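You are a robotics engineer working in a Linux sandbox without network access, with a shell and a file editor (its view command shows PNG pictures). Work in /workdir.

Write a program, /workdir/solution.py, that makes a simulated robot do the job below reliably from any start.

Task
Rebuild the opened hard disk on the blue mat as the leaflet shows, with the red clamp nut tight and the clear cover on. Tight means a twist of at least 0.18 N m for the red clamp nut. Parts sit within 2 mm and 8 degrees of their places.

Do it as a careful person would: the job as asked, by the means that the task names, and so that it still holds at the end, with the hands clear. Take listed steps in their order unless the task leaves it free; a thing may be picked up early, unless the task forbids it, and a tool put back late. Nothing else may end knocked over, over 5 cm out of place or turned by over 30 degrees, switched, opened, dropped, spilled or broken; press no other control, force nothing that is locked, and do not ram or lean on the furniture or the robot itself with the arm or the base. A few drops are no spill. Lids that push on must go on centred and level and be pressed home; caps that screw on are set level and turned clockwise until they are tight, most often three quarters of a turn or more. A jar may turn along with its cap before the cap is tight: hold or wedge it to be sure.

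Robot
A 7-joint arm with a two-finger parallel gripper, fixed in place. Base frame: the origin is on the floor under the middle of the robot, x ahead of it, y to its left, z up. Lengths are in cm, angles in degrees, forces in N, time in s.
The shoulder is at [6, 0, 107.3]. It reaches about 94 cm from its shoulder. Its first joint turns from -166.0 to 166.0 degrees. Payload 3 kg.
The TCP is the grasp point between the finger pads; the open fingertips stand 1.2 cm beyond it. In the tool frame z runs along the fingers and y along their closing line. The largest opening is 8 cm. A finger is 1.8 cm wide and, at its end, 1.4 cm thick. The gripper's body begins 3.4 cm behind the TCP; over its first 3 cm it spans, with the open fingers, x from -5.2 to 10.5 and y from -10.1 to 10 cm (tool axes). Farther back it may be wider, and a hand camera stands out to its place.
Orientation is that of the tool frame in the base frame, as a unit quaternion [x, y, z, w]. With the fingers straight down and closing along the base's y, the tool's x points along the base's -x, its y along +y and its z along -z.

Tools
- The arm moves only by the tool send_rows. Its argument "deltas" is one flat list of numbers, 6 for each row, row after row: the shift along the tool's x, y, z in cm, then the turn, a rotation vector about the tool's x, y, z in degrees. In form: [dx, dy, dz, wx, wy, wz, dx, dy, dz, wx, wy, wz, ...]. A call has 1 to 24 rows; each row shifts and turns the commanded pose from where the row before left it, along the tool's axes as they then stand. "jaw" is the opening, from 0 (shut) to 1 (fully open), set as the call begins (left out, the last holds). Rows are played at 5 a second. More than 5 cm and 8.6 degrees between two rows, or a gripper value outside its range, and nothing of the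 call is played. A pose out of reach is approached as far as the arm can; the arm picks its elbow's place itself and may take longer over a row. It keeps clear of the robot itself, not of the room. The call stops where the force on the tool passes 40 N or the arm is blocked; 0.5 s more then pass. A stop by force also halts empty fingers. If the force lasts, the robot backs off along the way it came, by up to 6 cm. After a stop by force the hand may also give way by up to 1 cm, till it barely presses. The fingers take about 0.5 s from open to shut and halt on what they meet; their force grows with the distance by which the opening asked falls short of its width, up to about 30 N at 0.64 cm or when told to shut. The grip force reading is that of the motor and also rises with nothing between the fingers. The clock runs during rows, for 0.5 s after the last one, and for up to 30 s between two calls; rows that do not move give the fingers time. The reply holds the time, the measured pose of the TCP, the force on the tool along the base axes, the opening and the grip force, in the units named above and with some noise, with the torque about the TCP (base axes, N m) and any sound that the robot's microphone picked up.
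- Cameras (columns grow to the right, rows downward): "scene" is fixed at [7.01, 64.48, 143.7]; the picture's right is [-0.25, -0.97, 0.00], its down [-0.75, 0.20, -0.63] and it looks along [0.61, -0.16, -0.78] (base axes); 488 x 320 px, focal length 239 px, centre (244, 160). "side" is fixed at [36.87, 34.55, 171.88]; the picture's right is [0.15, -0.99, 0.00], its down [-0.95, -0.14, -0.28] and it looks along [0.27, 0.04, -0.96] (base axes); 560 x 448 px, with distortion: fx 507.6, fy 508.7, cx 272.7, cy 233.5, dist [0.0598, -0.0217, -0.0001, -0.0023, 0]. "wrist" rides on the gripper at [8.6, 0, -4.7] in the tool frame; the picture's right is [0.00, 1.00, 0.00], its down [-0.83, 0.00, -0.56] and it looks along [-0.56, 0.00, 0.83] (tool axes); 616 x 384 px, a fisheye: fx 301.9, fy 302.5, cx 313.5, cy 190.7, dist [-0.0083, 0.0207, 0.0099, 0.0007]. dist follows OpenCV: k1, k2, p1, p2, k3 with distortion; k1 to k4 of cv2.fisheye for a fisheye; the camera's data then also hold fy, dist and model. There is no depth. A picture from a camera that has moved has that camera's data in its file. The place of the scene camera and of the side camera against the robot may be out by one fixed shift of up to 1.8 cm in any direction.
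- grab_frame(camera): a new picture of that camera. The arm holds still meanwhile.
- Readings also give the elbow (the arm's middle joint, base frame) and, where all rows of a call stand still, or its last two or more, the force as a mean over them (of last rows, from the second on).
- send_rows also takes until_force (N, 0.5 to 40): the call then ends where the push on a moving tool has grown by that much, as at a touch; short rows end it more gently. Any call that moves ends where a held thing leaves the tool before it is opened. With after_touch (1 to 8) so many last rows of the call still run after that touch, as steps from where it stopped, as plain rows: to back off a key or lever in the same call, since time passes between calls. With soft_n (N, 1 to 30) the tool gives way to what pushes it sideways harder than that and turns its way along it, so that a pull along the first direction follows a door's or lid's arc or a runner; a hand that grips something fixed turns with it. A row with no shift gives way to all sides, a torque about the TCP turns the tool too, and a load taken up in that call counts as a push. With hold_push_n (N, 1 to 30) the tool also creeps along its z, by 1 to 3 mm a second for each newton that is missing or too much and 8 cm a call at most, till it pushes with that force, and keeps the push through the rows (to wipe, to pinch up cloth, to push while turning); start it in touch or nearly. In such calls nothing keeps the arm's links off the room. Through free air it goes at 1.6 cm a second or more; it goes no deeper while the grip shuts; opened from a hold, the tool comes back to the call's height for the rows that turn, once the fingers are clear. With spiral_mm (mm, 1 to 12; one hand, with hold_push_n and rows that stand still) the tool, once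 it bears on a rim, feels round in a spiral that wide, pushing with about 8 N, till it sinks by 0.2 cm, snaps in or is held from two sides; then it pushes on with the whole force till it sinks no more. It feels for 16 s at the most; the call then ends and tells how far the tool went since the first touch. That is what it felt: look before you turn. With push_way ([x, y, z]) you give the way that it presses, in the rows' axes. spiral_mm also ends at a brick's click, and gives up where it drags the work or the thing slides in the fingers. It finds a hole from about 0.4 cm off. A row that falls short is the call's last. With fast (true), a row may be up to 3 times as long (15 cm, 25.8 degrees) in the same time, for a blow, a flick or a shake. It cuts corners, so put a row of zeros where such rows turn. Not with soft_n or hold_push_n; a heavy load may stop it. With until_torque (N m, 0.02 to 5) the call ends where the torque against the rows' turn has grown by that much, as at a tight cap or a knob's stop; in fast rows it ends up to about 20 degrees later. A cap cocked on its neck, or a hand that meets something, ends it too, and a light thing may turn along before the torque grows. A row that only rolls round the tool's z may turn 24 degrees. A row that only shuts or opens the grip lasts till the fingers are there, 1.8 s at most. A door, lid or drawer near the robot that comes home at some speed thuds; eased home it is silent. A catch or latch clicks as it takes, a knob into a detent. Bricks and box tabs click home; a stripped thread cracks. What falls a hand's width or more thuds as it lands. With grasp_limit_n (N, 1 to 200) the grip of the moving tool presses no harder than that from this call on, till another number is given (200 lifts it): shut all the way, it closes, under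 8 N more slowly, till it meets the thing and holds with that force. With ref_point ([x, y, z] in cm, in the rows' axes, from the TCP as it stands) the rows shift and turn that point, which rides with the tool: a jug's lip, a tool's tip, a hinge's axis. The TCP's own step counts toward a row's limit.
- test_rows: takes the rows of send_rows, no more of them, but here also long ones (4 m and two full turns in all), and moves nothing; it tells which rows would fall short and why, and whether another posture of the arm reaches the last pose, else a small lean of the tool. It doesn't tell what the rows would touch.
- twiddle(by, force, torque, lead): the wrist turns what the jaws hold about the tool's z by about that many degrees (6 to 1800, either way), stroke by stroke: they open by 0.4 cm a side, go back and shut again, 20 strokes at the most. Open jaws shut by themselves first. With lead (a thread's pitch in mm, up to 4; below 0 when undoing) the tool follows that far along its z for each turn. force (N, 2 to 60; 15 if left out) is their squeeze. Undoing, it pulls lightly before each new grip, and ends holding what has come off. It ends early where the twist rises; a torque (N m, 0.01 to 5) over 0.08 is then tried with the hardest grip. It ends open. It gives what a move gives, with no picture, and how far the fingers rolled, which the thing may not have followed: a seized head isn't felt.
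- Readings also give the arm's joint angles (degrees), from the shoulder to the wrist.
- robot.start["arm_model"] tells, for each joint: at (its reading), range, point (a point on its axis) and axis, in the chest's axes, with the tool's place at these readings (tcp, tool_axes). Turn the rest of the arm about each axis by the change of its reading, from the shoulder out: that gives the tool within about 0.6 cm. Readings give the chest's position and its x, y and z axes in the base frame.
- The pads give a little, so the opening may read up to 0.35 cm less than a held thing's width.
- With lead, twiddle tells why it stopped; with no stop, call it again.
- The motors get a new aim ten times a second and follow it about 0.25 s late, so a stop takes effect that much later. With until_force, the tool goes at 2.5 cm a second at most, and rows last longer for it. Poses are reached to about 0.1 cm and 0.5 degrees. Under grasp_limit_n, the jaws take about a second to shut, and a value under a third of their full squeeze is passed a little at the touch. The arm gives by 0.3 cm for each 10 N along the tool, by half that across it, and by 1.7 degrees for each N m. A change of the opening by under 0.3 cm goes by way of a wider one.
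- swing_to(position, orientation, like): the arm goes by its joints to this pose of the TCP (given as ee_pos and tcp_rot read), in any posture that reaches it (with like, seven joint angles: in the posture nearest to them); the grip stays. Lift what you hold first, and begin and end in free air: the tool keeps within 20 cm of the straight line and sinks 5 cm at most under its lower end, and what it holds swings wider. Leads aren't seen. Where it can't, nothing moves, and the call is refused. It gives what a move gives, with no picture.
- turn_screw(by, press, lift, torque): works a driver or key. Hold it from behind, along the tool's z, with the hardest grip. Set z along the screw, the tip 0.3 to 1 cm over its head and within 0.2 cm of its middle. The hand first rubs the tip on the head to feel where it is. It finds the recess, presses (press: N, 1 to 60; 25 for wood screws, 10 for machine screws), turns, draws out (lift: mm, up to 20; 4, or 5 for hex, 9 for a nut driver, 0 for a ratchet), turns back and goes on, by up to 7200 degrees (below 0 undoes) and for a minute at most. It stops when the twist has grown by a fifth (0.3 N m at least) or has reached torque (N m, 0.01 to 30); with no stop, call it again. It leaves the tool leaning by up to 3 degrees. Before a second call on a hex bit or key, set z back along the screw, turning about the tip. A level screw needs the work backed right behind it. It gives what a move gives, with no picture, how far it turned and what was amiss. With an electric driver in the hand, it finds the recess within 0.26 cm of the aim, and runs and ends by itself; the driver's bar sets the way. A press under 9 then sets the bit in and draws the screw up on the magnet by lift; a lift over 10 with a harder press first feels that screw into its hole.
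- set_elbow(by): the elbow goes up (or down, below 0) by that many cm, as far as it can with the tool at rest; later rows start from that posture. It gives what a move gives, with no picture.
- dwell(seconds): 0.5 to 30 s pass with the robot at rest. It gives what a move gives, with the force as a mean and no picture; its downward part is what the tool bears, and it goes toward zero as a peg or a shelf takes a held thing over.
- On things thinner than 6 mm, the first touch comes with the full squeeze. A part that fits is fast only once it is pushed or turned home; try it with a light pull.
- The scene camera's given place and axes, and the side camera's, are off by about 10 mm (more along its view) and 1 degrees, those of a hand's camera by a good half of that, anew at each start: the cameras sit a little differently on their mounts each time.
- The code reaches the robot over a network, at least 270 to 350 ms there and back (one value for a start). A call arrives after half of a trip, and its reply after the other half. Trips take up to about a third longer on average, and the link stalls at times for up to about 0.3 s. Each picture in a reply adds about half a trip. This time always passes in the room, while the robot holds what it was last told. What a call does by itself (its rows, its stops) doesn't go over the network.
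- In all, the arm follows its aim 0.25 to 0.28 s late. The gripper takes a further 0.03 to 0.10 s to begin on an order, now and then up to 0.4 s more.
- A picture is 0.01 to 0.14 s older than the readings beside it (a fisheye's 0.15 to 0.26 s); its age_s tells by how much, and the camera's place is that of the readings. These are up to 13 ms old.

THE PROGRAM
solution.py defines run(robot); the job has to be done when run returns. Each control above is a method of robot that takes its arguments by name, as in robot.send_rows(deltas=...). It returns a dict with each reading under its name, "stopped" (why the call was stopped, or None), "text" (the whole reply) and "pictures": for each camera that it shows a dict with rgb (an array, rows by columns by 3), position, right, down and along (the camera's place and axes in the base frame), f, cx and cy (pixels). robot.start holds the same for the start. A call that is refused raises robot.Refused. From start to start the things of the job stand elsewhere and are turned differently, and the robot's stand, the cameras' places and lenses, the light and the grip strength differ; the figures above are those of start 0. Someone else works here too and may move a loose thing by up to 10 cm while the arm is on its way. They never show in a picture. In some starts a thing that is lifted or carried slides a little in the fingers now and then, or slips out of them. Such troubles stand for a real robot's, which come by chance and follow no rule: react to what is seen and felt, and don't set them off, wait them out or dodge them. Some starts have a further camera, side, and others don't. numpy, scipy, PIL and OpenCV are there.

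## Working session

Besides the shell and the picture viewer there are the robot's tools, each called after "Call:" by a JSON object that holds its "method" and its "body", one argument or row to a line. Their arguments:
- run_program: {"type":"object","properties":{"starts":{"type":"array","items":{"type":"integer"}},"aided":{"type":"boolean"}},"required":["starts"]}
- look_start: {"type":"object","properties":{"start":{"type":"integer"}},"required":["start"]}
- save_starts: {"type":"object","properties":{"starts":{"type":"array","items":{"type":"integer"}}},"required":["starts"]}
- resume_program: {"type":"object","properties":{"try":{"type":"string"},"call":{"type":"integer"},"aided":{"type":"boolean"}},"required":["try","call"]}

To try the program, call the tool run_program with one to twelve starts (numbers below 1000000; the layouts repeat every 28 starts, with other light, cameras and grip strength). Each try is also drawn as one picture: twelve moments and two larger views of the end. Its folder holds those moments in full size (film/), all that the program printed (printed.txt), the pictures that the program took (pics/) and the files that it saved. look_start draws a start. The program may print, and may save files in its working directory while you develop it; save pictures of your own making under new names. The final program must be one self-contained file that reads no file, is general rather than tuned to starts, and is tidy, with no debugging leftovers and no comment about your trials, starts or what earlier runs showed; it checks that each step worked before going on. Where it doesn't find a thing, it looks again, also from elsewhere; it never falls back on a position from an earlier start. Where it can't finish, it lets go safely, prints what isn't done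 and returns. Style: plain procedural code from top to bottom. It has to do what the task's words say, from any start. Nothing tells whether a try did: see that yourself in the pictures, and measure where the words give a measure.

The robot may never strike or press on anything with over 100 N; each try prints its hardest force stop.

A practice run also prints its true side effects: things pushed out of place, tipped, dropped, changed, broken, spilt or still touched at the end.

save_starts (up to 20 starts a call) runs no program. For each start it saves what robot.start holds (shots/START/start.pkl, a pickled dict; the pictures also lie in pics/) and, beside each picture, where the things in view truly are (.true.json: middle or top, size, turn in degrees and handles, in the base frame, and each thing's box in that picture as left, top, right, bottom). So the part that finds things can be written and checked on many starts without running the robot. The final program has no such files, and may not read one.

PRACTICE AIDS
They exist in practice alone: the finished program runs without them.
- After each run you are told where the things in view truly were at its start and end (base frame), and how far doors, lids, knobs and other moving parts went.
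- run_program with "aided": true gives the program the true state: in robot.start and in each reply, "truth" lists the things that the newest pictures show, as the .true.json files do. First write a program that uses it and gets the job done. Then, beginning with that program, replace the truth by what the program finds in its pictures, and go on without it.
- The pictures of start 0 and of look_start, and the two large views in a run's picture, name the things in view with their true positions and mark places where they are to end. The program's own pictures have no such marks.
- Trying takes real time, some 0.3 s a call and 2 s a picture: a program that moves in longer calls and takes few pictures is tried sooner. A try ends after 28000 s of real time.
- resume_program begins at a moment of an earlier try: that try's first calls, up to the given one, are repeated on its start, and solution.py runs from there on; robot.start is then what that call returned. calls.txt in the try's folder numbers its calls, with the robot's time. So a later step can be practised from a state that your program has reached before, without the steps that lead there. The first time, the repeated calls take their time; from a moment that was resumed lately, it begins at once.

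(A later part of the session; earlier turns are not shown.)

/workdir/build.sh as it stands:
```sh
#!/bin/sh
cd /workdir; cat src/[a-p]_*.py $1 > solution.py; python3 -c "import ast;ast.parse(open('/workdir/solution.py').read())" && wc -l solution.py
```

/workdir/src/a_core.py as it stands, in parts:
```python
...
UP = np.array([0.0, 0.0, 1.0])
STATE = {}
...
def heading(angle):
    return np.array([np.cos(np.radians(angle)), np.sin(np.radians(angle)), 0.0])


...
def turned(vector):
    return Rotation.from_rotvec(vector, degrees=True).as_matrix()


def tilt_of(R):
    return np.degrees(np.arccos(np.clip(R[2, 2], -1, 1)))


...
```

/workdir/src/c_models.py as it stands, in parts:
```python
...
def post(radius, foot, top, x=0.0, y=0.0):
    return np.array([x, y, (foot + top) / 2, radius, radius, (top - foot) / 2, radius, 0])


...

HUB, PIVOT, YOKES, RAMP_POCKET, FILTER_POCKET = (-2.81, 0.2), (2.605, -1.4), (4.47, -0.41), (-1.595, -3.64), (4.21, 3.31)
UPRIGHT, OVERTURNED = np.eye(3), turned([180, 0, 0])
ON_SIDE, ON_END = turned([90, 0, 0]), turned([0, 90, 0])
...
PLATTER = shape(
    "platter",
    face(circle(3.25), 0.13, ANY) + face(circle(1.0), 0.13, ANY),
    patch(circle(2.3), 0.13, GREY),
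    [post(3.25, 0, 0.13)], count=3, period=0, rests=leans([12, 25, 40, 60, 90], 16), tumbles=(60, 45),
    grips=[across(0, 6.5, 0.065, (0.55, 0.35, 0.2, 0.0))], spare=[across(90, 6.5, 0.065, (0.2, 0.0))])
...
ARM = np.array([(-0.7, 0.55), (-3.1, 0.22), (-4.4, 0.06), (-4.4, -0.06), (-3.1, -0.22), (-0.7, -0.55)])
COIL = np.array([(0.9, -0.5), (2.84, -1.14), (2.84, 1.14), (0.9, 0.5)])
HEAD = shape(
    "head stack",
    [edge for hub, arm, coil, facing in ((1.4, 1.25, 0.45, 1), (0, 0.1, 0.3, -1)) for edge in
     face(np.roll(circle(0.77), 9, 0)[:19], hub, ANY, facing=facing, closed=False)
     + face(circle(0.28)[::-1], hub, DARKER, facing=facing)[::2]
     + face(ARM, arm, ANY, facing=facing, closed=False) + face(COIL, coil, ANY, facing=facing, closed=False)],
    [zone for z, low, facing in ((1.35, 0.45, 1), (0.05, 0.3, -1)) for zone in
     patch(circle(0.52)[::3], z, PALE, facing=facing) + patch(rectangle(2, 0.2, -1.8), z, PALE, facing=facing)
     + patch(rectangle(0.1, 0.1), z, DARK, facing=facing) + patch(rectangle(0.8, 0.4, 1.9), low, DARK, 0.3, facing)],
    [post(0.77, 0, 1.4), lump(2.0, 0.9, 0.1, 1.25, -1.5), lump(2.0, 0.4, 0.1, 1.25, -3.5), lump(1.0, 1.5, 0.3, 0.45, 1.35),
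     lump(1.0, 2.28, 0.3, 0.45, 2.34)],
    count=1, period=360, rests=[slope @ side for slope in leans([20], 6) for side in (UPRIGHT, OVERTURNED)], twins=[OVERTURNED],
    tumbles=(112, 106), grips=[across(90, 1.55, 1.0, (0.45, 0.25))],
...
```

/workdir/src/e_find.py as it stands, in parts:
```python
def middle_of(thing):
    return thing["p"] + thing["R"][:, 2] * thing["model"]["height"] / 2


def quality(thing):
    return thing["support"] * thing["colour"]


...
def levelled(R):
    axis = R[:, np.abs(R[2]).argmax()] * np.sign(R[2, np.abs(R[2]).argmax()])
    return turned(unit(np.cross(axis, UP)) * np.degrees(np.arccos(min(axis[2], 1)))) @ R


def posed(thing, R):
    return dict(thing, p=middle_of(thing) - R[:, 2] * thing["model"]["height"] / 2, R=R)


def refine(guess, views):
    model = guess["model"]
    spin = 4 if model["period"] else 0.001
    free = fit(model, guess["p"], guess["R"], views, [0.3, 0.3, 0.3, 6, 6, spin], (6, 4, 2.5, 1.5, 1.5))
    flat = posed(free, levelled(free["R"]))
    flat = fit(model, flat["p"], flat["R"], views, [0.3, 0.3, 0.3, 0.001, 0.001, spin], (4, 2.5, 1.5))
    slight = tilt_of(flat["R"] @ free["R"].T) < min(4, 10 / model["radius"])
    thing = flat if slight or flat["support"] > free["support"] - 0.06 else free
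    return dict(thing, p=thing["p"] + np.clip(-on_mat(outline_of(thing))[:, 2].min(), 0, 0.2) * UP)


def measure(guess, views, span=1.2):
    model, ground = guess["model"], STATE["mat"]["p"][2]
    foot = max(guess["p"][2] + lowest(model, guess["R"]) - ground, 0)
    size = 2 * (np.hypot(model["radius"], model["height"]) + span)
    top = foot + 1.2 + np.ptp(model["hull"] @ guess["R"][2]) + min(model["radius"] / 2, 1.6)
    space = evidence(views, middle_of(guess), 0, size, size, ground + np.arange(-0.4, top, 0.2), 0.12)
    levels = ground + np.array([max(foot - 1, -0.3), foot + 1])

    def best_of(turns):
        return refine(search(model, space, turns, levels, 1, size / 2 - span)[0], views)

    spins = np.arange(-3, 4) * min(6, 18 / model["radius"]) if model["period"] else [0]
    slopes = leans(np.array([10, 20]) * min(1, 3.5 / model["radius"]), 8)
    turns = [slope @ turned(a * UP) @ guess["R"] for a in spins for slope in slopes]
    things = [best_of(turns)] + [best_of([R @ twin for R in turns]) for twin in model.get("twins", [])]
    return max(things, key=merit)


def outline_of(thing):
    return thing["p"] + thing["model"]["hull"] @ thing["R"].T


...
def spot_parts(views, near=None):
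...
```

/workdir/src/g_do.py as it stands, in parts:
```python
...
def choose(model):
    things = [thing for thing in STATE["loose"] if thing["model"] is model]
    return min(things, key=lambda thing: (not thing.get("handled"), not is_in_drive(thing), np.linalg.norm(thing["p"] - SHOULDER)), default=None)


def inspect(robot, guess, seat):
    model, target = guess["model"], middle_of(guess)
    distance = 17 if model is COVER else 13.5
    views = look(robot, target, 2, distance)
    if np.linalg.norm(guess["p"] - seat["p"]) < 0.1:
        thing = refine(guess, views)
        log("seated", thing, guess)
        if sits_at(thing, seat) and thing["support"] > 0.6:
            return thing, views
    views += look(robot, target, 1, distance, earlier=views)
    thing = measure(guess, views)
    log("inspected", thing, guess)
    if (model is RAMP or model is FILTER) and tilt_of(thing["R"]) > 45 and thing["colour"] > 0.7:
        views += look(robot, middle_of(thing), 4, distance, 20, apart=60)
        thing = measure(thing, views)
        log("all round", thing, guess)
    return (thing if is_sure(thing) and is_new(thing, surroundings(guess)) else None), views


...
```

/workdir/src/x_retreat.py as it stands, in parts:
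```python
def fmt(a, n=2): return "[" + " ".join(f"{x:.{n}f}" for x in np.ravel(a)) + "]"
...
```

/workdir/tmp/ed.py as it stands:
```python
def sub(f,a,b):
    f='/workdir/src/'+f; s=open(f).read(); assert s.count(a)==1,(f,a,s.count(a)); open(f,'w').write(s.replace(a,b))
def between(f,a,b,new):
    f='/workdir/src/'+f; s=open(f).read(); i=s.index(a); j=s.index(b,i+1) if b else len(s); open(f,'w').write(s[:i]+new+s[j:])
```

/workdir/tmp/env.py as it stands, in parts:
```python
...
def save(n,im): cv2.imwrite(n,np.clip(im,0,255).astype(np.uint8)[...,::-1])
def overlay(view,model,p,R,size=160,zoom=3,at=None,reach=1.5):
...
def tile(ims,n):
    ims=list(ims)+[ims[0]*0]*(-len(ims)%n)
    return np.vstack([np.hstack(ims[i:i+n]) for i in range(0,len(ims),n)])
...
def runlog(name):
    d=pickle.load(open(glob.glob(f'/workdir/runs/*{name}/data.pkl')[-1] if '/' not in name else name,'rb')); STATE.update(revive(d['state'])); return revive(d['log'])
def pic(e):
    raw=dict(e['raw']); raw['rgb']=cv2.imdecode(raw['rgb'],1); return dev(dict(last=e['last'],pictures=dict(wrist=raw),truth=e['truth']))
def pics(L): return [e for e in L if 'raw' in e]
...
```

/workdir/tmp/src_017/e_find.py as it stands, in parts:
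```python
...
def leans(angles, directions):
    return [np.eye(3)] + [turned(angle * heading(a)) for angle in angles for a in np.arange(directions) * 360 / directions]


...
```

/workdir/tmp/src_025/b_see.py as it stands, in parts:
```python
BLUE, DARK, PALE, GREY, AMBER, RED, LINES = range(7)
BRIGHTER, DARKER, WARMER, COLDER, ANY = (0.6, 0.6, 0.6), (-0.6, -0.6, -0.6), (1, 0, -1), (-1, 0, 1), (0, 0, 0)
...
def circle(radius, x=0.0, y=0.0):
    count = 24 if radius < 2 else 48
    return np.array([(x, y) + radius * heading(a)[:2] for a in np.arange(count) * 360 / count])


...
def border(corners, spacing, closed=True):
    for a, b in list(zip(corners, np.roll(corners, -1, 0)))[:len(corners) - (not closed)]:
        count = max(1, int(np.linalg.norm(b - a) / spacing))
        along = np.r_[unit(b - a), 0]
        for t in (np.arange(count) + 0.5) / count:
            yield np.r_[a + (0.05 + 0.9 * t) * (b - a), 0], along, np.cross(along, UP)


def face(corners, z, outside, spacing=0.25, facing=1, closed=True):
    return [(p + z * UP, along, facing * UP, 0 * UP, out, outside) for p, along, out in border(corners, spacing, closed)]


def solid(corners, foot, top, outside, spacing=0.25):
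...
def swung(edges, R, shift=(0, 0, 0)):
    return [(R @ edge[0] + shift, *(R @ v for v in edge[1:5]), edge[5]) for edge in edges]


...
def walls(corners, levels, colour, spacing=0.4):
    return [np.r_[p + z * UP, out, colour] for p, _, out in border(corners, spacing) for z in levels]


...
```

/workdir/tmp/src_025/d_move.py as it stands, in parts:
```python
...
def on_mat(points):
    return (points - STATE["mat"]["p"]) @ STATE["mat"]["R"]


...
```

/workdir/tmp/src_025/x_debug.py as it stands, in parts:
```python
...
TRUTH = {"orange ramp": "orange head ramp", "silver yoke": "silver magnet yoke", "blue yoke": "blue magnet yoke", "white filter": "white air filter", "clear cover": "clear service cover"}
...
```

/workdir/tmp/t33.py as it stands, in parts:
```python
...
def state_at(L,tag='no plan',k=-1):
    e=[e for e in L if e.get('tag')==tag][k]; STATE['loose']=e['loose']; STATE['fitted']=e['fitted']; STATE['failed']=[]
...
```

```bash
cd /workdir; cat > tmp/t53.py <<'E'
exec(open('/workdir/tmp/t33.py').read().split("if __name__")[0])
def cases(name,runs,tag='inspected'):
    for run in runs:
        try: L=runlog(run)
        except Exception: continue
        seen=[]
        for e in L:
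            if 'raw' in e: seen.append(e)
            elif e['tag']==tag and e['items'][0]['model']['name']==name:
                th,guess=e['items']; ts=[t for s in seen[-3:] for t in s['truth'] or [] if t['name']==TRUTH.get(name,name)]
                if ts: yield run[-3:],len(seen)-1,min(ts,key=lambda t:np.linalg.norm(t['centre']-th['p'])),th,guess,[pic(x) for x in seen[-3 if tag=='inspected' else -2:]]
RUNS=[r[5:] for r in sorted(glob.glob('runs/018_*')+glob.glob('runs/019_*')+glob.glob('runs/025_*'))]
def err(th,t): return np.array(t['centre'])-middle_of(th)+0.88*th['R'][:,0]*(th['model'] is HEAD)
def brief(th,t): return '%.2f*%.2f s%3.0f e%s t%3.0f/%3d'%(th['support'],th['colour'],th['surplus'],fmt(err(th,t),1),tilt_of(th['R']),t['tilt'])
if __name__=='__main__':
  for run,i,t,th,guess,V in cases(sys.argv[1],RUNS+['017_start125','017_start97'][:0]):
    print(run,i,brief(th,t),'->',brief(measure(guess,V),t),flush=True)
E
python3 - <<'E'
exec(open('tmp/ed.py').read())
f='c_models.py'
sub(f,'''face(COIL, coil, ANY, facing=facing, closed=False)],''','''face(COIL, coil, ANY, facing=facing, closed=False)]
    + [edge for side in (ON_SIDE, ON_SIDE.T) for edge in swung(face(PROFILE, 0.4, ANY), side, (0, 0, 0.7))],''')
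E
git diff --stat 2>/dev/null; cp tmp/src_025/c_models.py /tmp/old_c.py; python3 - <<'E'
exec(open('/workdir/tmp/ed.py').read())
f='c_models.py'
sub(f,'''
    + [edge for side in (ON_SIDE, ON_SIDE.T) for edge in swung(face(PROFILE, 0.4, ANY), side, (0, 0, 0.7))],''','''
    + solid(circle(0.77), 0, 1.4, ANY) + solid(ARM, 0.1, 1.25, ANY, 0.35) + solid(COIL, 0.3, 0.45, ANY, 0.35),''')
sub(f,'''low, DARK, 0.3, facing)],''','''low, DARK, 0.3, facing)]
    + walls(circle(0.77), (0.4, 1.0), GREY) + walls(ARM[1:5], (0.7,), GREY, 1.0) + walls(COIL, (0.38,), DARK),''')
sub(f,"for side in (UPRIGHT, OVERTURNED)], twins=[OVERTURNED],","for side in (UPRIGHT, OVERTURNED)] + [turned([0, -7, 0]) @ ON_SIDE, turned([0, -7, 0]) @ ON_SIDE.T],\n    twins=[OVERTURNED],")
E
python3 tmp/t53.py "head stack"
```

```text
173 82 0.80*0.92 s104 e[-0.1 -0.1 0.1] t  0/  0 -> 0.69*0.92 s147 e[-0.1 -0.1 0.1] t  0/  0
175 82 0.75*1.00 s 90 e[-0.1 -0.1 0.1] t  0/  0 -> 0.63*1.00 s114 e[-0.1 -0.1 0.1] t  0/  0
176 16 0.78*0.90 s 98 e[-0.2 0.0 0.1] t  3/  3 -> 0.68*0.90 s139 e[-0.2 0.0 0.1] t  3/  3
176 22 0.82*0.92 s107 e[-0.1 0.1 0.2] t  0/  0 -> 0.72*0.92 s161 e[-0.1 0.1 0.1] t  0/  0
178 82 0.81*1.00 s105 e[0.0 -0.0 0.1] t  0/  0 -> 0.73*1.00 s162 e[0.0 -0.0 0.1] t  0/  0
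180 93 0.77*0.90 s 96 e[-0.1 0.1 0.1] t  0/  0 -> 0.70*0.90 s150 e[-0.1 0.1 0.1] t  0/  0
180 99 0.65*0.97 s 65 e[-0.1 -0.0 0.1] t  5/  6 -> 0.62*0.97 s112 e[-0.1 -0.0 0.1] t  5/  6
183 100 0.77*0.92 s 94 e[-0.1 -0.0 0.1] t  0/  0 -> 0.66*0.92 s127 e[-0.1 -0.0 0.1] t  0/  0
184 82 0.76*0.99 s 93 e[-0.1 -0.1 0.0] t  0/  0 -> 0.67*0.99 s136 e[-0.1 -0.1 -0.0] t  0/  0
184 87 0.79*0.97 s101 e[-0.1 -0.1 0.0] t  0/  0 -> 0.68*0.97 s142 e[-0.1 -0.1 -0.0] t  0/  0
185 188 0.71*0.98 s 81 e[-0.1 0.1 0.1] t  0/  0 -> 0.63*0.98 s117 e[-0.1 0.1 0.1] t  0/  0
185 193 0.12*0.05 s-71 e[-0.5 3.2 -1.5] t180/  0 -> 0.16*0.14 s-118 e[-0.0 2.5 -1.3] t  0/  0
185 205 0.79*0.85 s100 e[-0.0 0.1 0.1] t  0/  0 -> 0.70*0.85 s149 e[-0.0 0.1 0.1] t  0/  0
185 211 0.81*0.89 s107 e[-0.0 -0.0 0.1] t  0/  0 -> 0.72*0.89 s160 e[-0.0 -0.0 0.1] t  0/  0
186 99 0.77*0.98 s 95 e[0.0 0.0 0.1] t  0/  0 -> 0.72*0.98 s161 e[0.0 0.0 0.1] t  0/  0
187 150 0.72*0.87 s 84 e[-0.1 -0.0 0.0] t  0/  0 -> 0.65*0.87 s125 e[-0.1 -0.0 0.0] t  0/  0
187 155 0.78*0.87 s 98 e[-0.0 -0.0 0.0] t  0/  0 -> 0.69*0.87 s144 e[-0.0 -0.0 0.0] t  0/  0
188 161 0.80*0.98 s104 e[-0.0 0.0 0.1] t  0/  0 -> 0.70*0.98 s148 e[-0.0 0.0 0.1] t  0/  0
190 111 0.85*0.98 s117 e[0.0 0.1 0.1] t  0/  0 -> 0.74*0.98 s169 e[0.0 0.1 0.1] t  0/  0
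190 116 0.86*1.00 s118 e[0.0 0.1 0.1] t  0/  0 -> 0.78*1.00 s190 e[0.0 0.1 0.1] t  0/  0
192 127 0.80*0.97 s102 e[-0.0 0.0 0.0] t  0/  0 -> 0.73*0.97 s164 e[-0.0 0.0 0.0] t  0/  0
193 140 0.73*1.00 s 86 e[-0.1 0.1 0.1] t  0/  0 -> 0.68*1.00 s141 e[-0.1 0.1 0.1] t  0/  0
193 145 0.15*0.14 s-62 e[-1.4 1.7 -1.1] t  0/ 90 -> 0.16*0.11 s-120 e[-0.9 1.7 -1.2] t  0/ 90
195 115 0.86*0.98 s118 e[0.0 -0.1 -0.0] t  3/  2 -> 0.75*0.98 s176 e[0.0 -0.1 -0.0] t  3/  2
195 120 0.14*0.29 s-64 e[0.3 1.0 -1.4] t180/  0 -> 0.16*0.28 s-117 e[0.4 1.1 -1.4] t180/  0
195 132 0.88*0.88 s124 e[-0.0 -0.1 0.1] t  0/  0 -> 0.77*0.88 s184 e[-0.0 -0.1 0.1] t  0/  0
```

```bash
cd /workdir; python3 - <<'E'
exec(open('/workdir/tmp/ed.py').read())
f='c_models.py'
sub(f,'''    + solid(circle(0.77), 0, 1.4, ANY) + solid(ARM, 0.1, 1.25, ANY, 0.35) + solid(COIL, 0.3, 0.45, ANY, 0.35),''',
'''    + flanks(circle(0.77), 0, 1.4) + flanks(ARM, 0.1, 1.25) + flanks(COIL, 0.3, 0.45)
    + [((-4.45, 0, z), UP, (0, 0.6 * side, 0), 0 * UP, (-1, 0, 0), ANY) for z in np.arange(0.2, 1.2, 0.1) for side in (1, -1)],''')
sub(f,'''HUB, PIVOT, YOKES,''','''def flanks(corners, foot, top):
    return [(p + z * UP, along, (0, 0.6 * np.sign(out[1]), 0), 0 * UP, cap, ANY)
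            for z, cap in ((top, UP), (foot, -UP)) for p, along, out in border(corners, 0.25) if abs(out[1]) > 0.4]


HUB, PIVOT, YOKES,''')
E
cat > tmp/t54.py <<'E'
exec(open('/workdir/tmp/t53.py').read().split("\nif __name__")[0])
L=runlog('025_start193'); state_at(L,'searched',-3); P=pics(L); V=[pic(p) for p in P[146:155]]; t=[t for t in P[143]['truth'] if t['name']=='head stack'][0]
t0=time.time(); spot_parts(V,np.array([87.,17,76])); print(time.time()-t0,[(o['model']['name'],brief(o,t)) for o in STATE['loose']])
th=choose(HEAD); V=[pic(p) for p in P[143:146]]; th=measure(th,V); print(brief(th,t),th['R'])
save('tmp/a.png',tile([overlay(v,HEAD,th['p'],th['R'],size=170,zoom=3,at=np.array(t['centre'])) for v in V],3))
E
python3 tmp/t54.py & python3 tmp/t53.py "head stack" | awk '{print $1,$2,$3,$(NF-7),$(NF-6),$(NF-5),$(NF-4),$(NF-3),$(NF-2),$(NF-1),$NF}' | head -12; wait
```

```text
173 82 0.80*0.92 0.79*0.92 s101 e[-0.1 -0.1 0.1] t 0/ 0
175 82 0.75*1.00 s 89 e[-0.1 -0.1 0.1] t 0/ 0
176 16 0.78*0.90 s 95 e[-0.2 0.0 0.1] t 3/ 3
176 22 0.82*0.92 0.82*0.92 s109 e[-0.1 0.1 0.1] t 0/ 0
178 82 0.81*1.00 0.82*1.00 s108 e[0.0 -0.0 0.1] t 0/ 0
180 93 0.77*0.90 s 94 e[-0.1 0.1 0.1] t 0/ 0
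180 99 0.65*0.97 s 68 e[-0.1 -0.0 0.1] t 5/ 6
183 100 0.77*0.92 s 91 e[-0.1 -0.0 0.1] t 0/ 0
184 82 0.76*0.99 s 94 e[-0.1 -0.1 -0.0] t 0/ 0
184 87 0.79*0.97 0.79*0.97 s100 e[-0.1 -0.1 -0.0] t 0/ 0
185 188 0.71*0.98 s 84 e[-0.1 0.1 0.1] t 0/ 0
185 193 0.12*0.05 -> 0.12*0.05 s-70 e[-0.5 3.3 -1.6] t180/ 0
158.52741074562073 [('blue yoke', '0.92*1.00 s230 e[17.5 0.3 -0.8] t  0/ 90'), ('white filter', '0.86*0.99 s199 e[5.5 7.2 0.0] t  0/ 90'), ('clear cover', '0.56*0.99 s102 e[3.1 -9.6 -1.3] t  0/ 90'), ('head stack', '0.79*0.90 s188 e[-0.1 0.1 0.0] t 90/ 90')]
0.83*0.89 s130 e[-0.1 0.2 0.0] t 89/ 90 [[-0.9   0.13  0.42]
 [ 0.41 -0.08  0.91]
 [ 0.16  0.99  0.02]]
```

View /workdir/tmp/a.png

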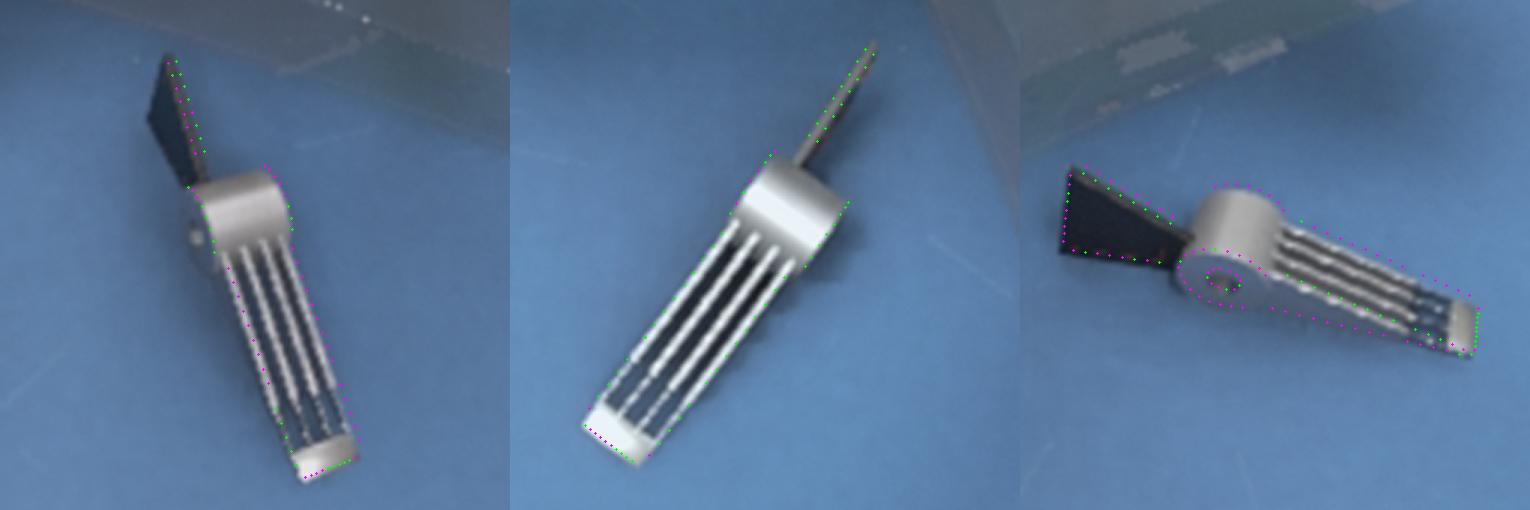

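```bash
cd /workdir; python3 - <<'E'
exec(open('/workdir/tmp/ed.py').read())
f='e_find.py'
sub(f,'''    thing = flat if slight or flat["support"] > free["support"] - 0.06 else free
    return dict(thing, p=thing["p"] + np.clip(-on_mat(outline_of(thing))[:, 2].min(), 0, 0.2) * UP)
''','''    if not slight and flat["support"] < free["support"] - 0.06:
        return free
    return dict(flat, p=flat["p"] + np.clip(-on_mat(outline_of(flat))[:, 2].min(), 0, 0.2) * UP)
''')
sub(f,'''    things = [best_of(turns)] + [best_of([R @ twin for R in turns]) for twin in model.get("twins", [])]
    return max(things, key=merit)
''','''    things = [best_of(turns)] + [best_of([R @ twin for R in turns]) for twin in model.get("twins", [])]
    if thorough and max(map(quality, things)) < 0.6:
        things += [best_of([slope @ turned(a * UP) @ R for a in spins]) for slope in leans([13], 6) for R in (guess["R"], levelled(guess["R"]))]
    return max(things, key=merit)
''')
sub(f,"def measure(guess, views, span=1.2):","def measure(guess, views, thorough=False, span=1.2):")
E
cat > tmp/t55.py <<'E'
exec(open('/workdir/tmp/t53.py').read().split("\nif __name__")[0])
for name in sys.argv[1].split(','):
  for run,i,t,th,guess,V in cases(name,RUNS):
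    if quality(th)<0.6 and np.linalg.norm(np.array(t['centre'])-middle_of(guess))<2.6:
        t0=time.time(); print(name[:6],run,i,brief(th,t),'->',brief(measure(guess,V,True),t),'%.0fs'%(time.time()-t0),flush=True)
E
python3 tmp/t55.py "platter,spacer ring,red clamp nut,orange ramp,white filter" > tmp/o0.txt & python3 tmp/t55.py "clear cover,silver yoke,blue yoke,head stack" > tmp/o1.txt; wait; cat tmp/o0.txt tmp/o1.txt
```

```text
platte 185 73 0.42*0.91 s  6 e[0.1 0.1 -0.1] t 10/ 15 -> 0.47*0.92 s 16 e[0.0 0.0 -0.6] t 10/ 15 3s
platte 185 77 0.37*1.00 s -6 e[0.0 0.3 -1.1] t 22/  0 -> 0.77*0.99 s 83 e[0.0 0.1 0.2] t  0/  0 3s
platte 185 81 0.39*0.98 s -1 e[-0.2 0.3 -1.1] t 23/  0 -> 0.73*0.99 s 74 e[0.0 0.1 0.1] t  0/  0 3s
spacer 183 44 0.63*0.84 s 36 e[-0.1 -0.0 0.0] t  0/  0 -> 0.67*0.84 s 43 e[-0.1 -0.0 0.0] t  0/  0 2s
spacer 183 66 0.60*0.81 s 32 e[-0.0 -0.0 0.0] t  0/  0 -> 0.62*0.81 s 34 e[-0.0 -0.0 0.0] t  0/  0 2s
spacer 185 93 0.07*0.18 s-50 e[2.0 -0.9 -0.3] t  0/ 20 -> 0.07*0.18 s-50 e[2.0 -0.9 -0.3] t  0/ 20 2s
spacer 185 125 0.45*0.66 s  9 e[0.0 0.1 0.1] t  0/  0 -> 0.47*0.66 s 12 e[0.0 0.1 0.1] t  0/  0 2s
spacer 185 142 0.58*0.76 s 29 e[0.0 0.1 0.1] t  0/  0 -> 0.60*0.76 s 32 e[0.0 0.1 0.1] t  0/  0 2s
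spacer 186 38 0.44*0.66 s  7 e[0.0 -0.1 0.0] t  0/  0 -> 0.48*0.66 s 14 e[0.0 -0.1 0.0] t  0/  0 2s
spacer 186 65 0.63*0.80 s 37 e[0.0 -0.0 0.1] t  0/  0 -> 0.65*0.80 s 39 e[0.0 -0.0 0.1] t  0/  0 2s
spacer 187 77 0.48*0.67 s 14 e[-0.1 -0.0 0.0] t  0/  0 -> 0.49*0.67 s 15 e[-0.1 -0.0 0.0] t  0/  0 2s
spacer 187 111 0.55*0.77 s 24 e[-0.1 -0.0 0.1] t  0/  0 -> 0.55*0.77 s 24 e[-0.1 -0.0 0.1] t  0/  0 3s
spacer 188 60 0.45*0.66 s  8 e[0.0 0.1 0.0] t  0/  0 -> 0.48*0.66 s 14 e[0.0 0.1 0.0] t  0/  0 2s
spacer 188 77 0.54*0.80 s 22 e[0.0 0.1 0.1] t  0/  0 -> 0.56*0.80 s 25 e[0.0 0.1 0.1] t  0/  0 2s
spacer 190 38 0.43*0.62 s  6 e[0.1 -0.1 0.0] t  0/  0 -> 0.45*0.62 s  9 e[0.1 -0.1 0.0] t  0/  0 2s
spacer 190 50 0.47*0.65 s 12 e[0.1 -0.0 0.0] t  0/  0 -> 0.48*0.65 s 14 e[0.1 -0.0 0.0] t  0/  0 2s
spacer 190 77 0.52*0.70 s 19 e[0.1 0.0 0.1] t  0/  0 -> 0.54*0.70 s 23 e[0.1 0.0 0.1] t  0/  0 2s
spacer 192 72 0.49*0.67 s 15 e[-0.0 0.1 0.0] t  0/  0 -> 0.51*0.67 s 18 e[-0.0 0.1 0.0] t  0/  0 4s
spacer 193 66 0.42*0.67 s  4 e[-0.0 0.1 0.1] t  0/  0 -> 0.45*0.67 s  8 e[-0.0 0.1 0.1] t  0/  0 2s
spacer 193 78 0.46*0.65 s 11 e[-0.0 0.1 0.1] t  0/  0 -> 0.48*0.65 s 13 e[-0.0 0.1 0.1] t  0/  0 2s
spacer 195 43 0.47*0.68 s 12 e[-0.0 -0.1 0.0] t  0/  0 -> 0.48*0.68 s 13 e[-0.0 -0.1 0.0] t  0/  0 2s
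orange 185 21 0.16*0.33 s-30 e[1.1 -0.1 -1.4] t 90/ 90 -> 0.16*0.33 s-30 e[1.1 -0.1 -1.4] t 90/ 90 4s
orange 187 16 0.54*0.88 s 19 e[-0.2 -0.3 0.2] t 90/  0 -> 0.54*0.88 s 19 e[-0.2 -0.3 0.2] t 90/  0 5s
orange 192 21 0.20*0.39 s-27 e[-0.4 1.1 -1.3] t 90/  0 -> 0.12*0.17 s-42 e[-0.9 1.2 -0.8] t  0/  0 4s
white  192 148 0.15*0.42 s-37 e[3.5 -0.5 -1.8] t180/180 -> 0.15*0.42 s-37 e[3.5 -0.5 -1.8] t180/180 4s
clear  175 106 0.60*0.98 s 52 e[-0.1 -0.0 0.1] t  0/  0 -> 0.60*0.98 s 52 e[-0.1 -0.0 0.0] t  0/  0 5s
clear  178 106 0.58*1.00 s 49 e[0.0 0.0 0.1] t  0/  0 -> 0.58*1.00 s 49 e[0.0 0.0 0.1] t  0/  0 5s
clear  180 123 0.61*0.96 s 56 e[-0.1 0.0 0.1] t  0/  0 -> 0.61*0.96 s 57 e[-0.1 0.0 0.1] t  0/  0 5s
clear  180 129 0.41*0.98 s  3 e[-0.1 0.1 0.1] t  0/  0 -> 0.42*0.98 s  5 e[-0.1 0.1 0.1] t  0/  0 6s
clear  183 124 0.58*0.81 s 50 e[-0.1 0.0 0.0] t  0/  0 -> 0.59*0.81 s 53 e[-0.1 0.0 0.0] t  0/  0 4s
clear  184 111 0.62*0.96 s 61 e[-0.0 -0.1 0.0] t  0/  0 -> 0.62*0.96 s 61 e[-0.0 -0.1 -0.0] t  0/  0 4s
clear  185 251 0.60*0.96 s 55 e[-0.0 0.1 0.0] t  0/  0 -> 0.60*0.96 s 55 e[-0.0 0.1 0.0] t  0/  0 4s
clear  185 257 0.49*0.94 s 26 e[-0.1 0.1 0.1] t  0/  0 -> 0.50*0.94 s 27 e[-0.1 0.1 0.1] t  0/  0 6s
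clear  187 202 0.50*0.99 s 28 e[-0.1 -0.0 0.0] t  0/  0 -> 0.50*0.99 s 28 e[-0.1 -0.0 0.0] t  0/  0 4s
clear  187 208 0.41*1.00 s  3 e[-0.1 -0.0 0.1] t  0/  0 -> 0.41*1.00 s  3 e[-0.1 -0.0 0.1] t  0/  0 6s
clear  190 145 0.65*0.80 s 69 e[0.1 -0.0 0.1] t  0/  0 -> 0.66*0.80 s 70 e[0.1 -0.0 0.1] t  0/  0 5s
clear  190 180 0.36*0.80 s-10 e[0.1 0.1 0.1] t  0/  5 -> 0.44*0.80 s 11 e[0.0 0.0 0.1] t  5/  5 5s
clear  190 186 0.43*0.97 s 10 e[0.1 0.0 0.1] t  0/  0 -> 0.43*0.97 s 10 e[0.1 0.0 0.1] t  0/  0 5s
clear  192 205 0.44*1.00 s 12 e[0.0 0.0 0.0] t  0/  1 -> 0.44*1.00 s 12 e[0.0 0.0 0.0] t  0/  1 6s
clear  192 210 0.46*1.00 s 17 e[-0.0 0.0 0.0] t  0/  1 -> 0.46*1.00 s 17 e[-0.0 0.0 0.0] t  0/  1 5s
clear  192 216 0.27*0.97 s-34 e[-0.0 0.1 0.1] t  0/  0 -> 0.43*0.98 s  9 e[0.0 0.1 0.0] t  3/  0 7s
clear  192 222 0.44*1.00 s 13 e[0.0 -0.0 0.1] t  0/  0 -> 0.45*1.00 s 14 e[0.0 -0.0 0.1] t  0/  0 6s
clear  195 187 0.59*0.97 s 53 e[0.1 -0.1 0.0] t  0/  0 -> 0.59*0.97 s 53 e[0.1 -0.1 0.0] t  0/  0 5s
clear  195 193 0.42*0.98 s  6 e[0.0 -0.1 0.0] t  0/  0 -> 0.43*0.98 s  9 e[0.0 -0.1 0.0] t  0/  0 5s
silver 176 100 0.71*0.59 s 89 e[-0.1 -0.0 0.1] t  0/  0 -> 0.71*0.67 s 89 e[-0.1 -0.0 0.1] t  0/  0 3s
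silver 176 112 0.73*0.62 s 92 e[-0.1 -0.0 0.1] t  0/  0 -> 0.73*0.69 s 93 e[-0.1 -0.0 0.1] t  0/  0 4s
silver 176 153 0.26*0.60 s-43 e[-0.6 -0.6 -0.3] t 25/  0 -> 0.22*0.68 s-40 e[-1.3 -0.6 -1.0] t153/  0 3s
silver 176 182 0.36*0.68 s-12 e[-0.7 -0.3 -0.5] t 27/  0 -> 0.40*0.58 s  1 e[0.3 -0.6 0.1] t  0/  0 3s
silver 188 114 0.29*0.94 s-24 e[-0.0 -0.2 0.8] t180/ 29 -> 0.32*0.80 s-21 e[1.4 -0.8 0.7] t  0/ 29 3s
head s 195 120 0.14*0.29 s-64 e[0.3 1.0 -1.4] t180/  0 -> 0.22*0.32 s-45 e[0.3 1.2 -1.8] t164/  0 3s
```

```bash
cd /workdir; cat > tmp/t56.py <<'E'
exec(open('/workdir/tmp/t53.py').read().split("\nif __name__")[0])
for run,i,t,th,guess,V in cases('platter',['025_start185']):
    if i==73:
        D=STATE['drive']; out=[]
        for a in range(0,360,30):
            R=turned(15*heading(a)); g=dict(model=PLATTER,p=np.array(t['centre'])-[0,0,.12],R=R); r=refine(g,V); out.append(r); print(a,brief(r,t),r['R'][:,2]@D['R'])
        b=max(out,key=merit)
        save('tmp/a.png',tile([overlay(v,PLATTER,x['p'],x['R'],size=200,zoom=2.5.__int__()+1,at=np.array(t['centre'])) for x in (th,b) for v in V],3)[::1,::1])
E
python3 tmp/t56.py
```

```text
0 0.42*0.91 s  7 e[0.1 0.0 -0.0] t  0/ 15 [0. 0. 1.]
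30 0.43*0.91 s  9 e[0.1 0.0 -0.0] t  0/ 15 [0. 0. 1.]
60 0.38*0.91 s -3 e[0.1 0.0 -0.1] t  0/ 15 [0. 0. 1.]
90 0.37*0.91 s -6 e[0.1 0.0 -0.1] t  0/ 15 [0. 0. 1.]
120 0.36*0.91 s -7 e[0.1 0.0 -0.3] t  0/ 15 [0. 0. 1.]
150 0.35*0.92 s -9 e[0.1 0.0 -0.4] t  0/ 15 [0. 0. 1.]
180 0.34*0.91 s-13 e[0.1 0.0 -0.2] t  0/ 15 [0. 0. 1.]
210 0.77*0.91 s 82 e[0.0 0.0 0.1] t 14/ 15 [-0.16 -0.2   0.97]
240 0.77*0.91 s 82 e[0.0 0.0 0.1] t 15/ 15 [-0.16 -0.2   0.97]
270 0.75*0.91 s 78 e[0.0 0.0 0.1] t 14/ 15 [-0.16 -0.2   0.97]
300 0.74*0.91 s 75 e[0.0 0.0 0.1] t 15/ 15 [-0.16 -0.2   0.97]
330 0.41*0.91 s  4 e[0.1 0.0 -0.0] t  0/ 15 [0. 0. 1.]
```

View /workdir/tmp/a.png

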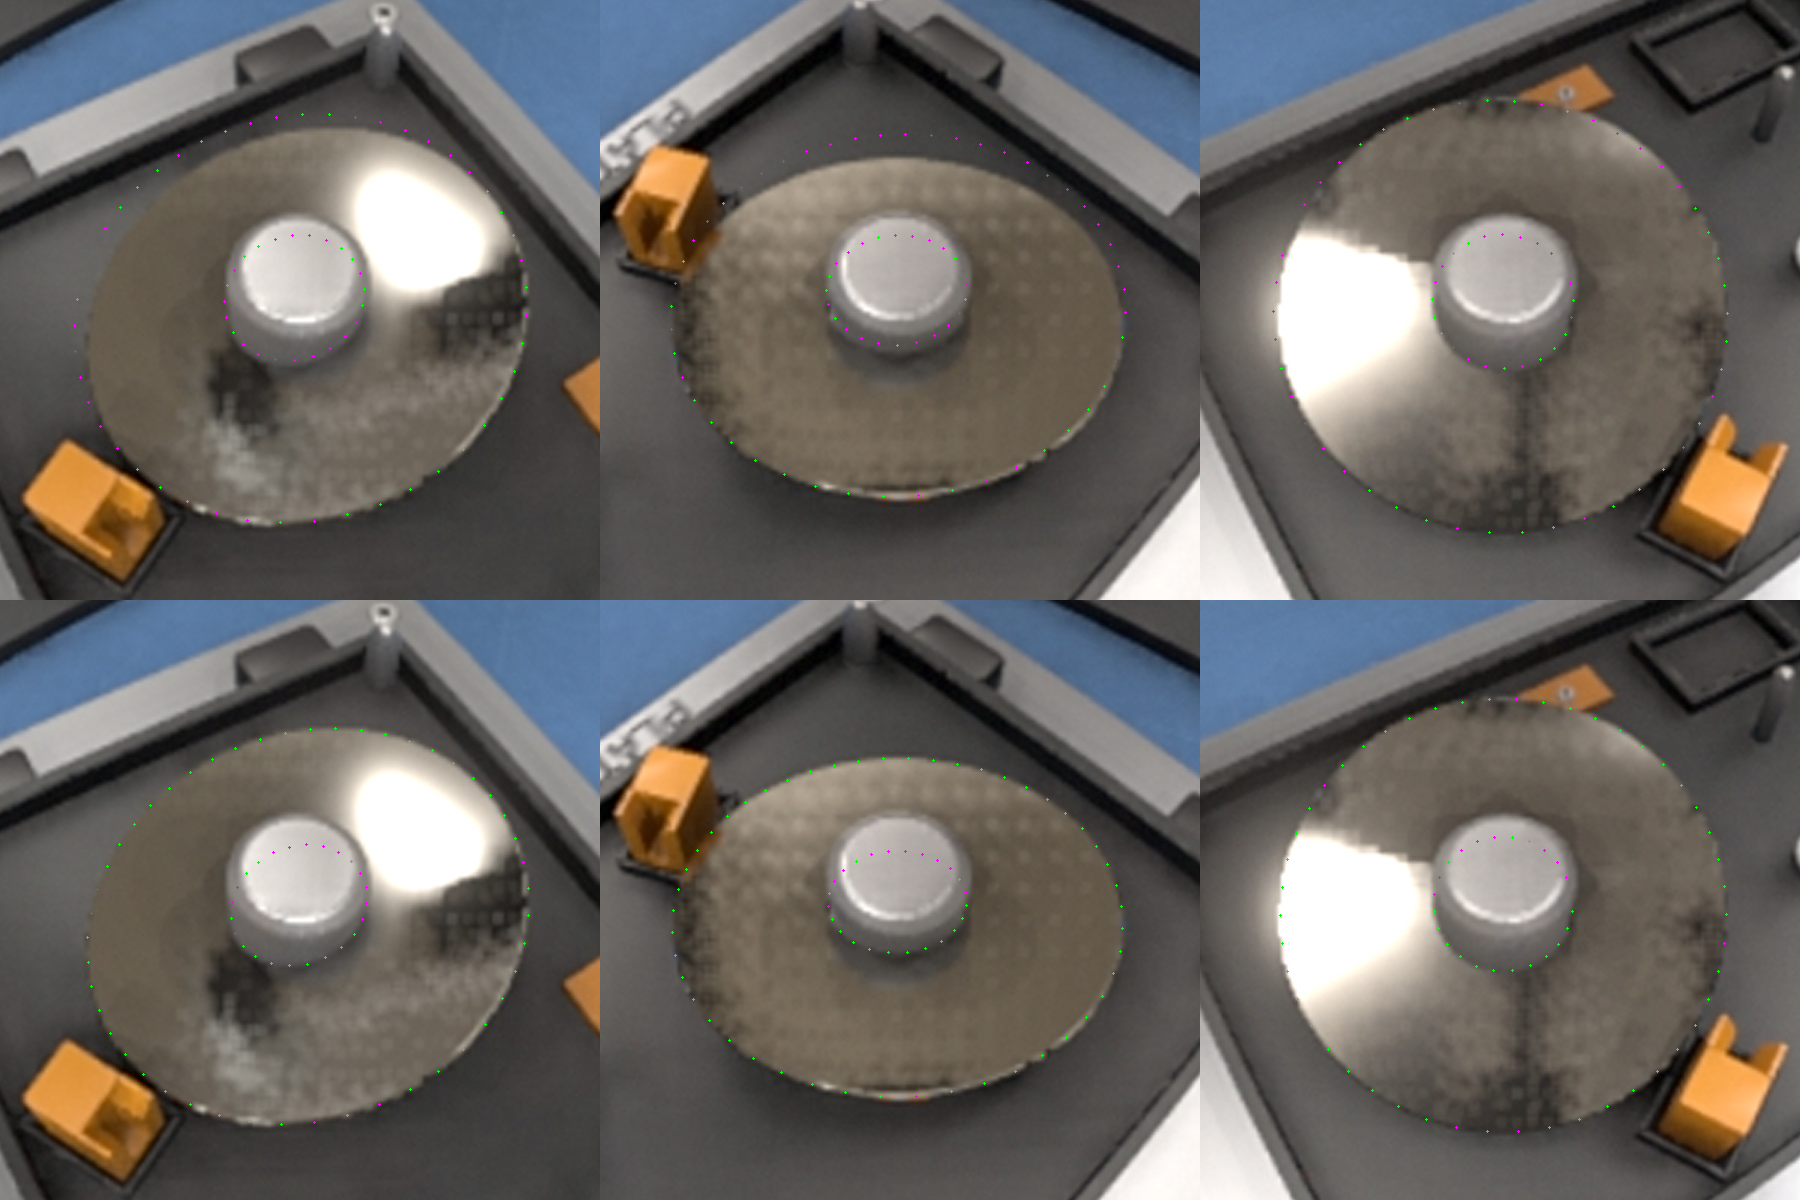

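```bash
cd /workdir; python3 - <<'E'
exec(open('/workdir/tmp/ed.py').read())
f='e_find.py'
between(f,'''    if thorough and max''','def outline_of','''    if thorough and max(map(quality, things)) < 0.6:
        things.append(best_of([turned(a * UP) @ levelled(guess["R"]) for a in spins]))
        best = max(things, key=merit)
        things += [refine(posed(dict(best, p=best["p"] + lift * UP), slope @ levelled(best["R"])), views)
                   for slope in leans([13 * min(1, 3.5 / model["radius"])], 6) for lift in (0, 0.5, -0.5)]
    return max(things, key=merit)


''')
sub('c_models.py',"[post(3.25, 0, 0.13)], count=3,","[post(3.25, 0, 0.13)], count=3, doubt=0.44,")
sub('g_do.py',"    thing = measure(guess, views)\n","    thing = measure(guess, views, True)\n")
sub('g_do.py',"        thing = measure(thing, views)\n","        thing = measure(thing, views, True)\n")
E
python3 tmp/t55.py "platter,orange ramp,white filter,silver yoke" > tmp/o0.txt & python3 tmp/t55.py "clear cover" > tmp/o1.txt; wait; cat tmp/o0.txt tmp/o1.txt; tmp/lg.sh 025_start192 200 | tail -12
```

```text
platte 185 73 0.42*0.91 s  6 e[0.1 0.1 -0.1] t 10/ 15 -> 0.77*0.91 s 83 e[0.0 0.0 0.1] t 14/ 15 3s
platte 185 77 0.37*1.00 s -6 e[0.0 0.3 -1.1] t 22/  0 -> 0.78*0.99 s 84 e[0.0 0.1 0.2] t  0/  0 3s
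platte 185 81 0.39*0.98 s -1 e[-0.2 0.3 -1.1] t 23/  0 -> 0.77*0.99 s 82 e[0.0 0.1 0.1] t  0/  0 3s
orange 185 21 0.16*0.33 s-30 e[1.1 -0.1 -1.4] t 90/ 90 -> 0.22*0.22 s-22 e[0.9 -0.1 -1.4] t 90/ 90 6s
orange 187 16 0.54*0.88 s 19 e[-0.2 -0.3 0.2] t 90/  0 -> 0.54*0.88 s 20 e[-0.2 -0.3 0.2] t 90/  0 5s
orange 192 21 0.20*0.39 s-27 e[-0.4 1.1 -1.3] t 90/  0 -> 0.19*0.10 s-31 e[-0.8 1.1 -0.1] t  0/  0 5s
white  192 148 0.15*0.42 s-37 e[3.5 -0.5 -1.8] t180/180 -> 0.16*0.38 s-35 e[3.5 -0.5 -2.0] t180/180 5s
silver 176 100 0.71*0.59 s 89 e[-0.1 -0.0 0.1] t  0/  0 -> 0.72*0.67 s 89 e[-0.1 -0.0 0.1] t  0/  0 4s
silver 176 112 0.73*0.62 s 92 e[-0.1 -0.0 0.1] t  0/  0 -> 0.73*0.69 s 94 e[-0.1 -0.0 0.1] t  0/  0 5s
silver 176 153 0.26*0.60 s-43 e[-0.6 -0.6 -0.3] t 25/  0 -> 0.16*0.43 s-48 e[-1.2 -0.7 -1.4] t180/  0 5s
silver 176 182 0.36*0.68 s-12 e[-0.7 -0.3 -0.5] t 27/  0 -> 0.41*0.58 s  3 e[0.3 -0.6 0.1] t  0/  0 7s
silver 188 114 0.29*0.94 s-24 e[-0.0 -0.2 0.8] t180/ 29 -> 0.34*0.80 s-14 e[1.4 -0.9 1.1] t  9/ 29 8s
clear  175 106 0.60*0.98 s 52 e[-0.1 -0.0 0.1] t  0/  0 -> 0.60*0.98 s 52 e[-0.1 -0.0 0.0] t  0/  0 4s
clear  178 106 0.58*1.00 s 49 e[0.0 0.0 0.1] t  0/  0 -> 0.59*1.00 s 50 e[0.0 0.0 0.1] t  0/  0 4s
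clear  180 123 0.61*0.96 s 56 e[-0.1 0.0 0.1] t  0/  0 -> 0.61*0.96 s 58 e[-0.1 0.0 0.1] t  0/  0 4s
clear  180 129 0.41*0.98 s  3 e[-0.1 0.1 0.1] t  0/  0 -> 0.43*0.98 s  8 e[-0.1 0.1 0.1] t  0/  0 5s
clear  183 124 0.58*0.81 s 50 e[-0.1 0.0 0.0] t  0/  0 -> 0.59*0.81 s 53 e[-0.1 0.0 0.0] t  0/  0 4s
clear  184 111 0.62*0.96 s 61 e[-0.0 -0.1 0.0] t  0/  0 -> 0.62*0.96 s 62 e[-0.0 -0.1 -0.0] t  0/  0 4s
clear  185 251 0.60*0.96 s 55 e[-0.0 0.1 0.0] t  0/  0 -> 0.61*0.96 s 56 e[-0.0 0.1 0.0] t  0/  0 4s
clear  185 257 0.49*0.94 s 26 e[-0.1 0.1 0.1] t  0/  0 -> 0.50*0.94 s 27 e[-0.1 0.1 0.1] t  0/  0 6s
clear  187 202 0.50*0.99 s 28 e[-0.1 -0.0 0.0] t  0/  0 -> 0.50*0.99 s 29 e[-0.1 -0.0 0.0] t  0/  0 4s
clear  187 208 0.41*1.00 s  3 e[-0.1 -0.0 0.1] t  0/  0 -> 0.41*1.00 s  5 e[-0.1 -0.0 0.1] t  0/  0 5s
clear  190 145 0.65*0.80 s 69 e[0.1 -0.0 0.1] t  0/  0 -> 0.66*0.80 s 70 e[0.1 -0.0 0.1] t  0/  0 4s
clear  190 180 0.36*0.80 s-10 e[0.1 0.1 0.1] t  0/  5 -> 0.44*0.80 s 11 e[0.0 0.0 0.1] t  5/  5 6s
clear  190 186 0.43*0.97 s 10 e[0.1 0.0 0.1] t  0/  0 -> 0.43*0.97 s 10 e[0.1 0.0 0.1] t  0/  0 6s
clear  192 205 0.44*1.00 s 12 e[0.0 0.0 0.0] t  0/  1 -> 0.45*1.00 s 15 e[0.0 0.0 0.0] t  0/  1 6s
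clear  192 210 0.46*1.00 s 17 e[-0.0 0.0 0.0] t  0/  1 -> 0.46*1.00 s 18 e[-0.0 0.0 0.0] t  0/  1 7s
clear  192 216 0.27*0.97 s-34 e[-0.0 0.1 0.1] t  0/  0 -> 0.44*0.97 s 13 e[-0.0 0.1 0.1] t  2/  0 11s
clear  192 222 0.44*1.00 s 13 e[0.0 -0.0 0.1] t  0/  0 -> 0.45*1.00 s 15 e[0.0 -0.0 0.1] t  0/  0 9s
clear  195 187 0.59*0.97 s 53 e[0.1 -0.1 0.0] t  0/  0 -> 0.60*0.97 s 54 e[0.1 -0.1 0.0] t  0/  0 5s
clear  195 193 0.42*0.98 s  6 e[0.0 -0.1 0.0] t  0/  0 -> 0.43*0.98 s 10 e[0.0 -0.1 0.0] t  0/  0 6s
1108 #471 p164 white fi: plan white MOVE -15.3(1.9 0.5 1.0) w1.4 L0.00 lean 9/59 tilt 110
1150 #492 p170 white fi: inspected q 0.88*1.00 TRUE [0.0 0.0 0.0] z 76.5 tilt 90/90 d [-0.55 0.01 -0.47] r [-1 20 0]
1167 #500 p174 white fi: all round q 0.85*1.00 TRUE [0.0 0.0 0.0] z 76.5 tilt 90/90 d [-0.55 0.01 -0.47] r [-0 20 0]
1167 #500 p174 white fi: plan white MOVE -14.8(2.8 0.8 1.8) w1.4 L0.15 lean 15/55 tilt 19
1207 #521 p180 white fi: inspected q 0.94*1.00 d [-0.06 0.09 -0.44] r [-0 20 -1]
   #529  row 10: the held thing left the tool at [64.02, 28.84, 82.45]
1234 #535 p185 white fi: inspected q 0.39*0.42 TRUE [-3.6 -0.7 0.5] z 76.0 tilt 0/90 d [0.79 -1.56 -0.19] r [90 -9 -9]
1268 #553 p194 white fi: searched 12
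1361 #595 p207 clear co: DROPPED row 1/19
1372 #601 p210 clear co: inspected q 0.46*1.00 d [-0.38 0.17 -0.50] r [0 0 2]
1419 #625 p215 clear co: seated q 0.35*0.96 TRUE [-0.0 -0.0 0.3] z 79.0 tilt 0/0 d [-0.05 0.10 -0.23] r [0 0 -0]
1426 #627 p216 clear co: inspected q 0.27*0.97 d [0.02 0.07 -0.10] r [0 0 -1]
```

```bash
cd /workdir; ./build.sh src/x_debug.py && timeout 500 python3 tmp/smoke.py 016_start114 0 2>&1 | tail -5; tail -3 /tmp/smoke/log.txt | cut -c1-160
```

```text
1386 solution.py
93 #93 p35 spacer r: lowered [0.00 0.00 -1.82] 0.00 gap 2.81 F [0.0 0.0 0.0] 
98 #99 p37 spacer r: seated q 0.46*0.65 d [-0.02 0.02 -0.00] r [-0 0 0] 
100 #101 p38 spacer r: inspected q 0.38*0.43 d [-0.02 0.02 0.01] r [-0 0 0] 
```

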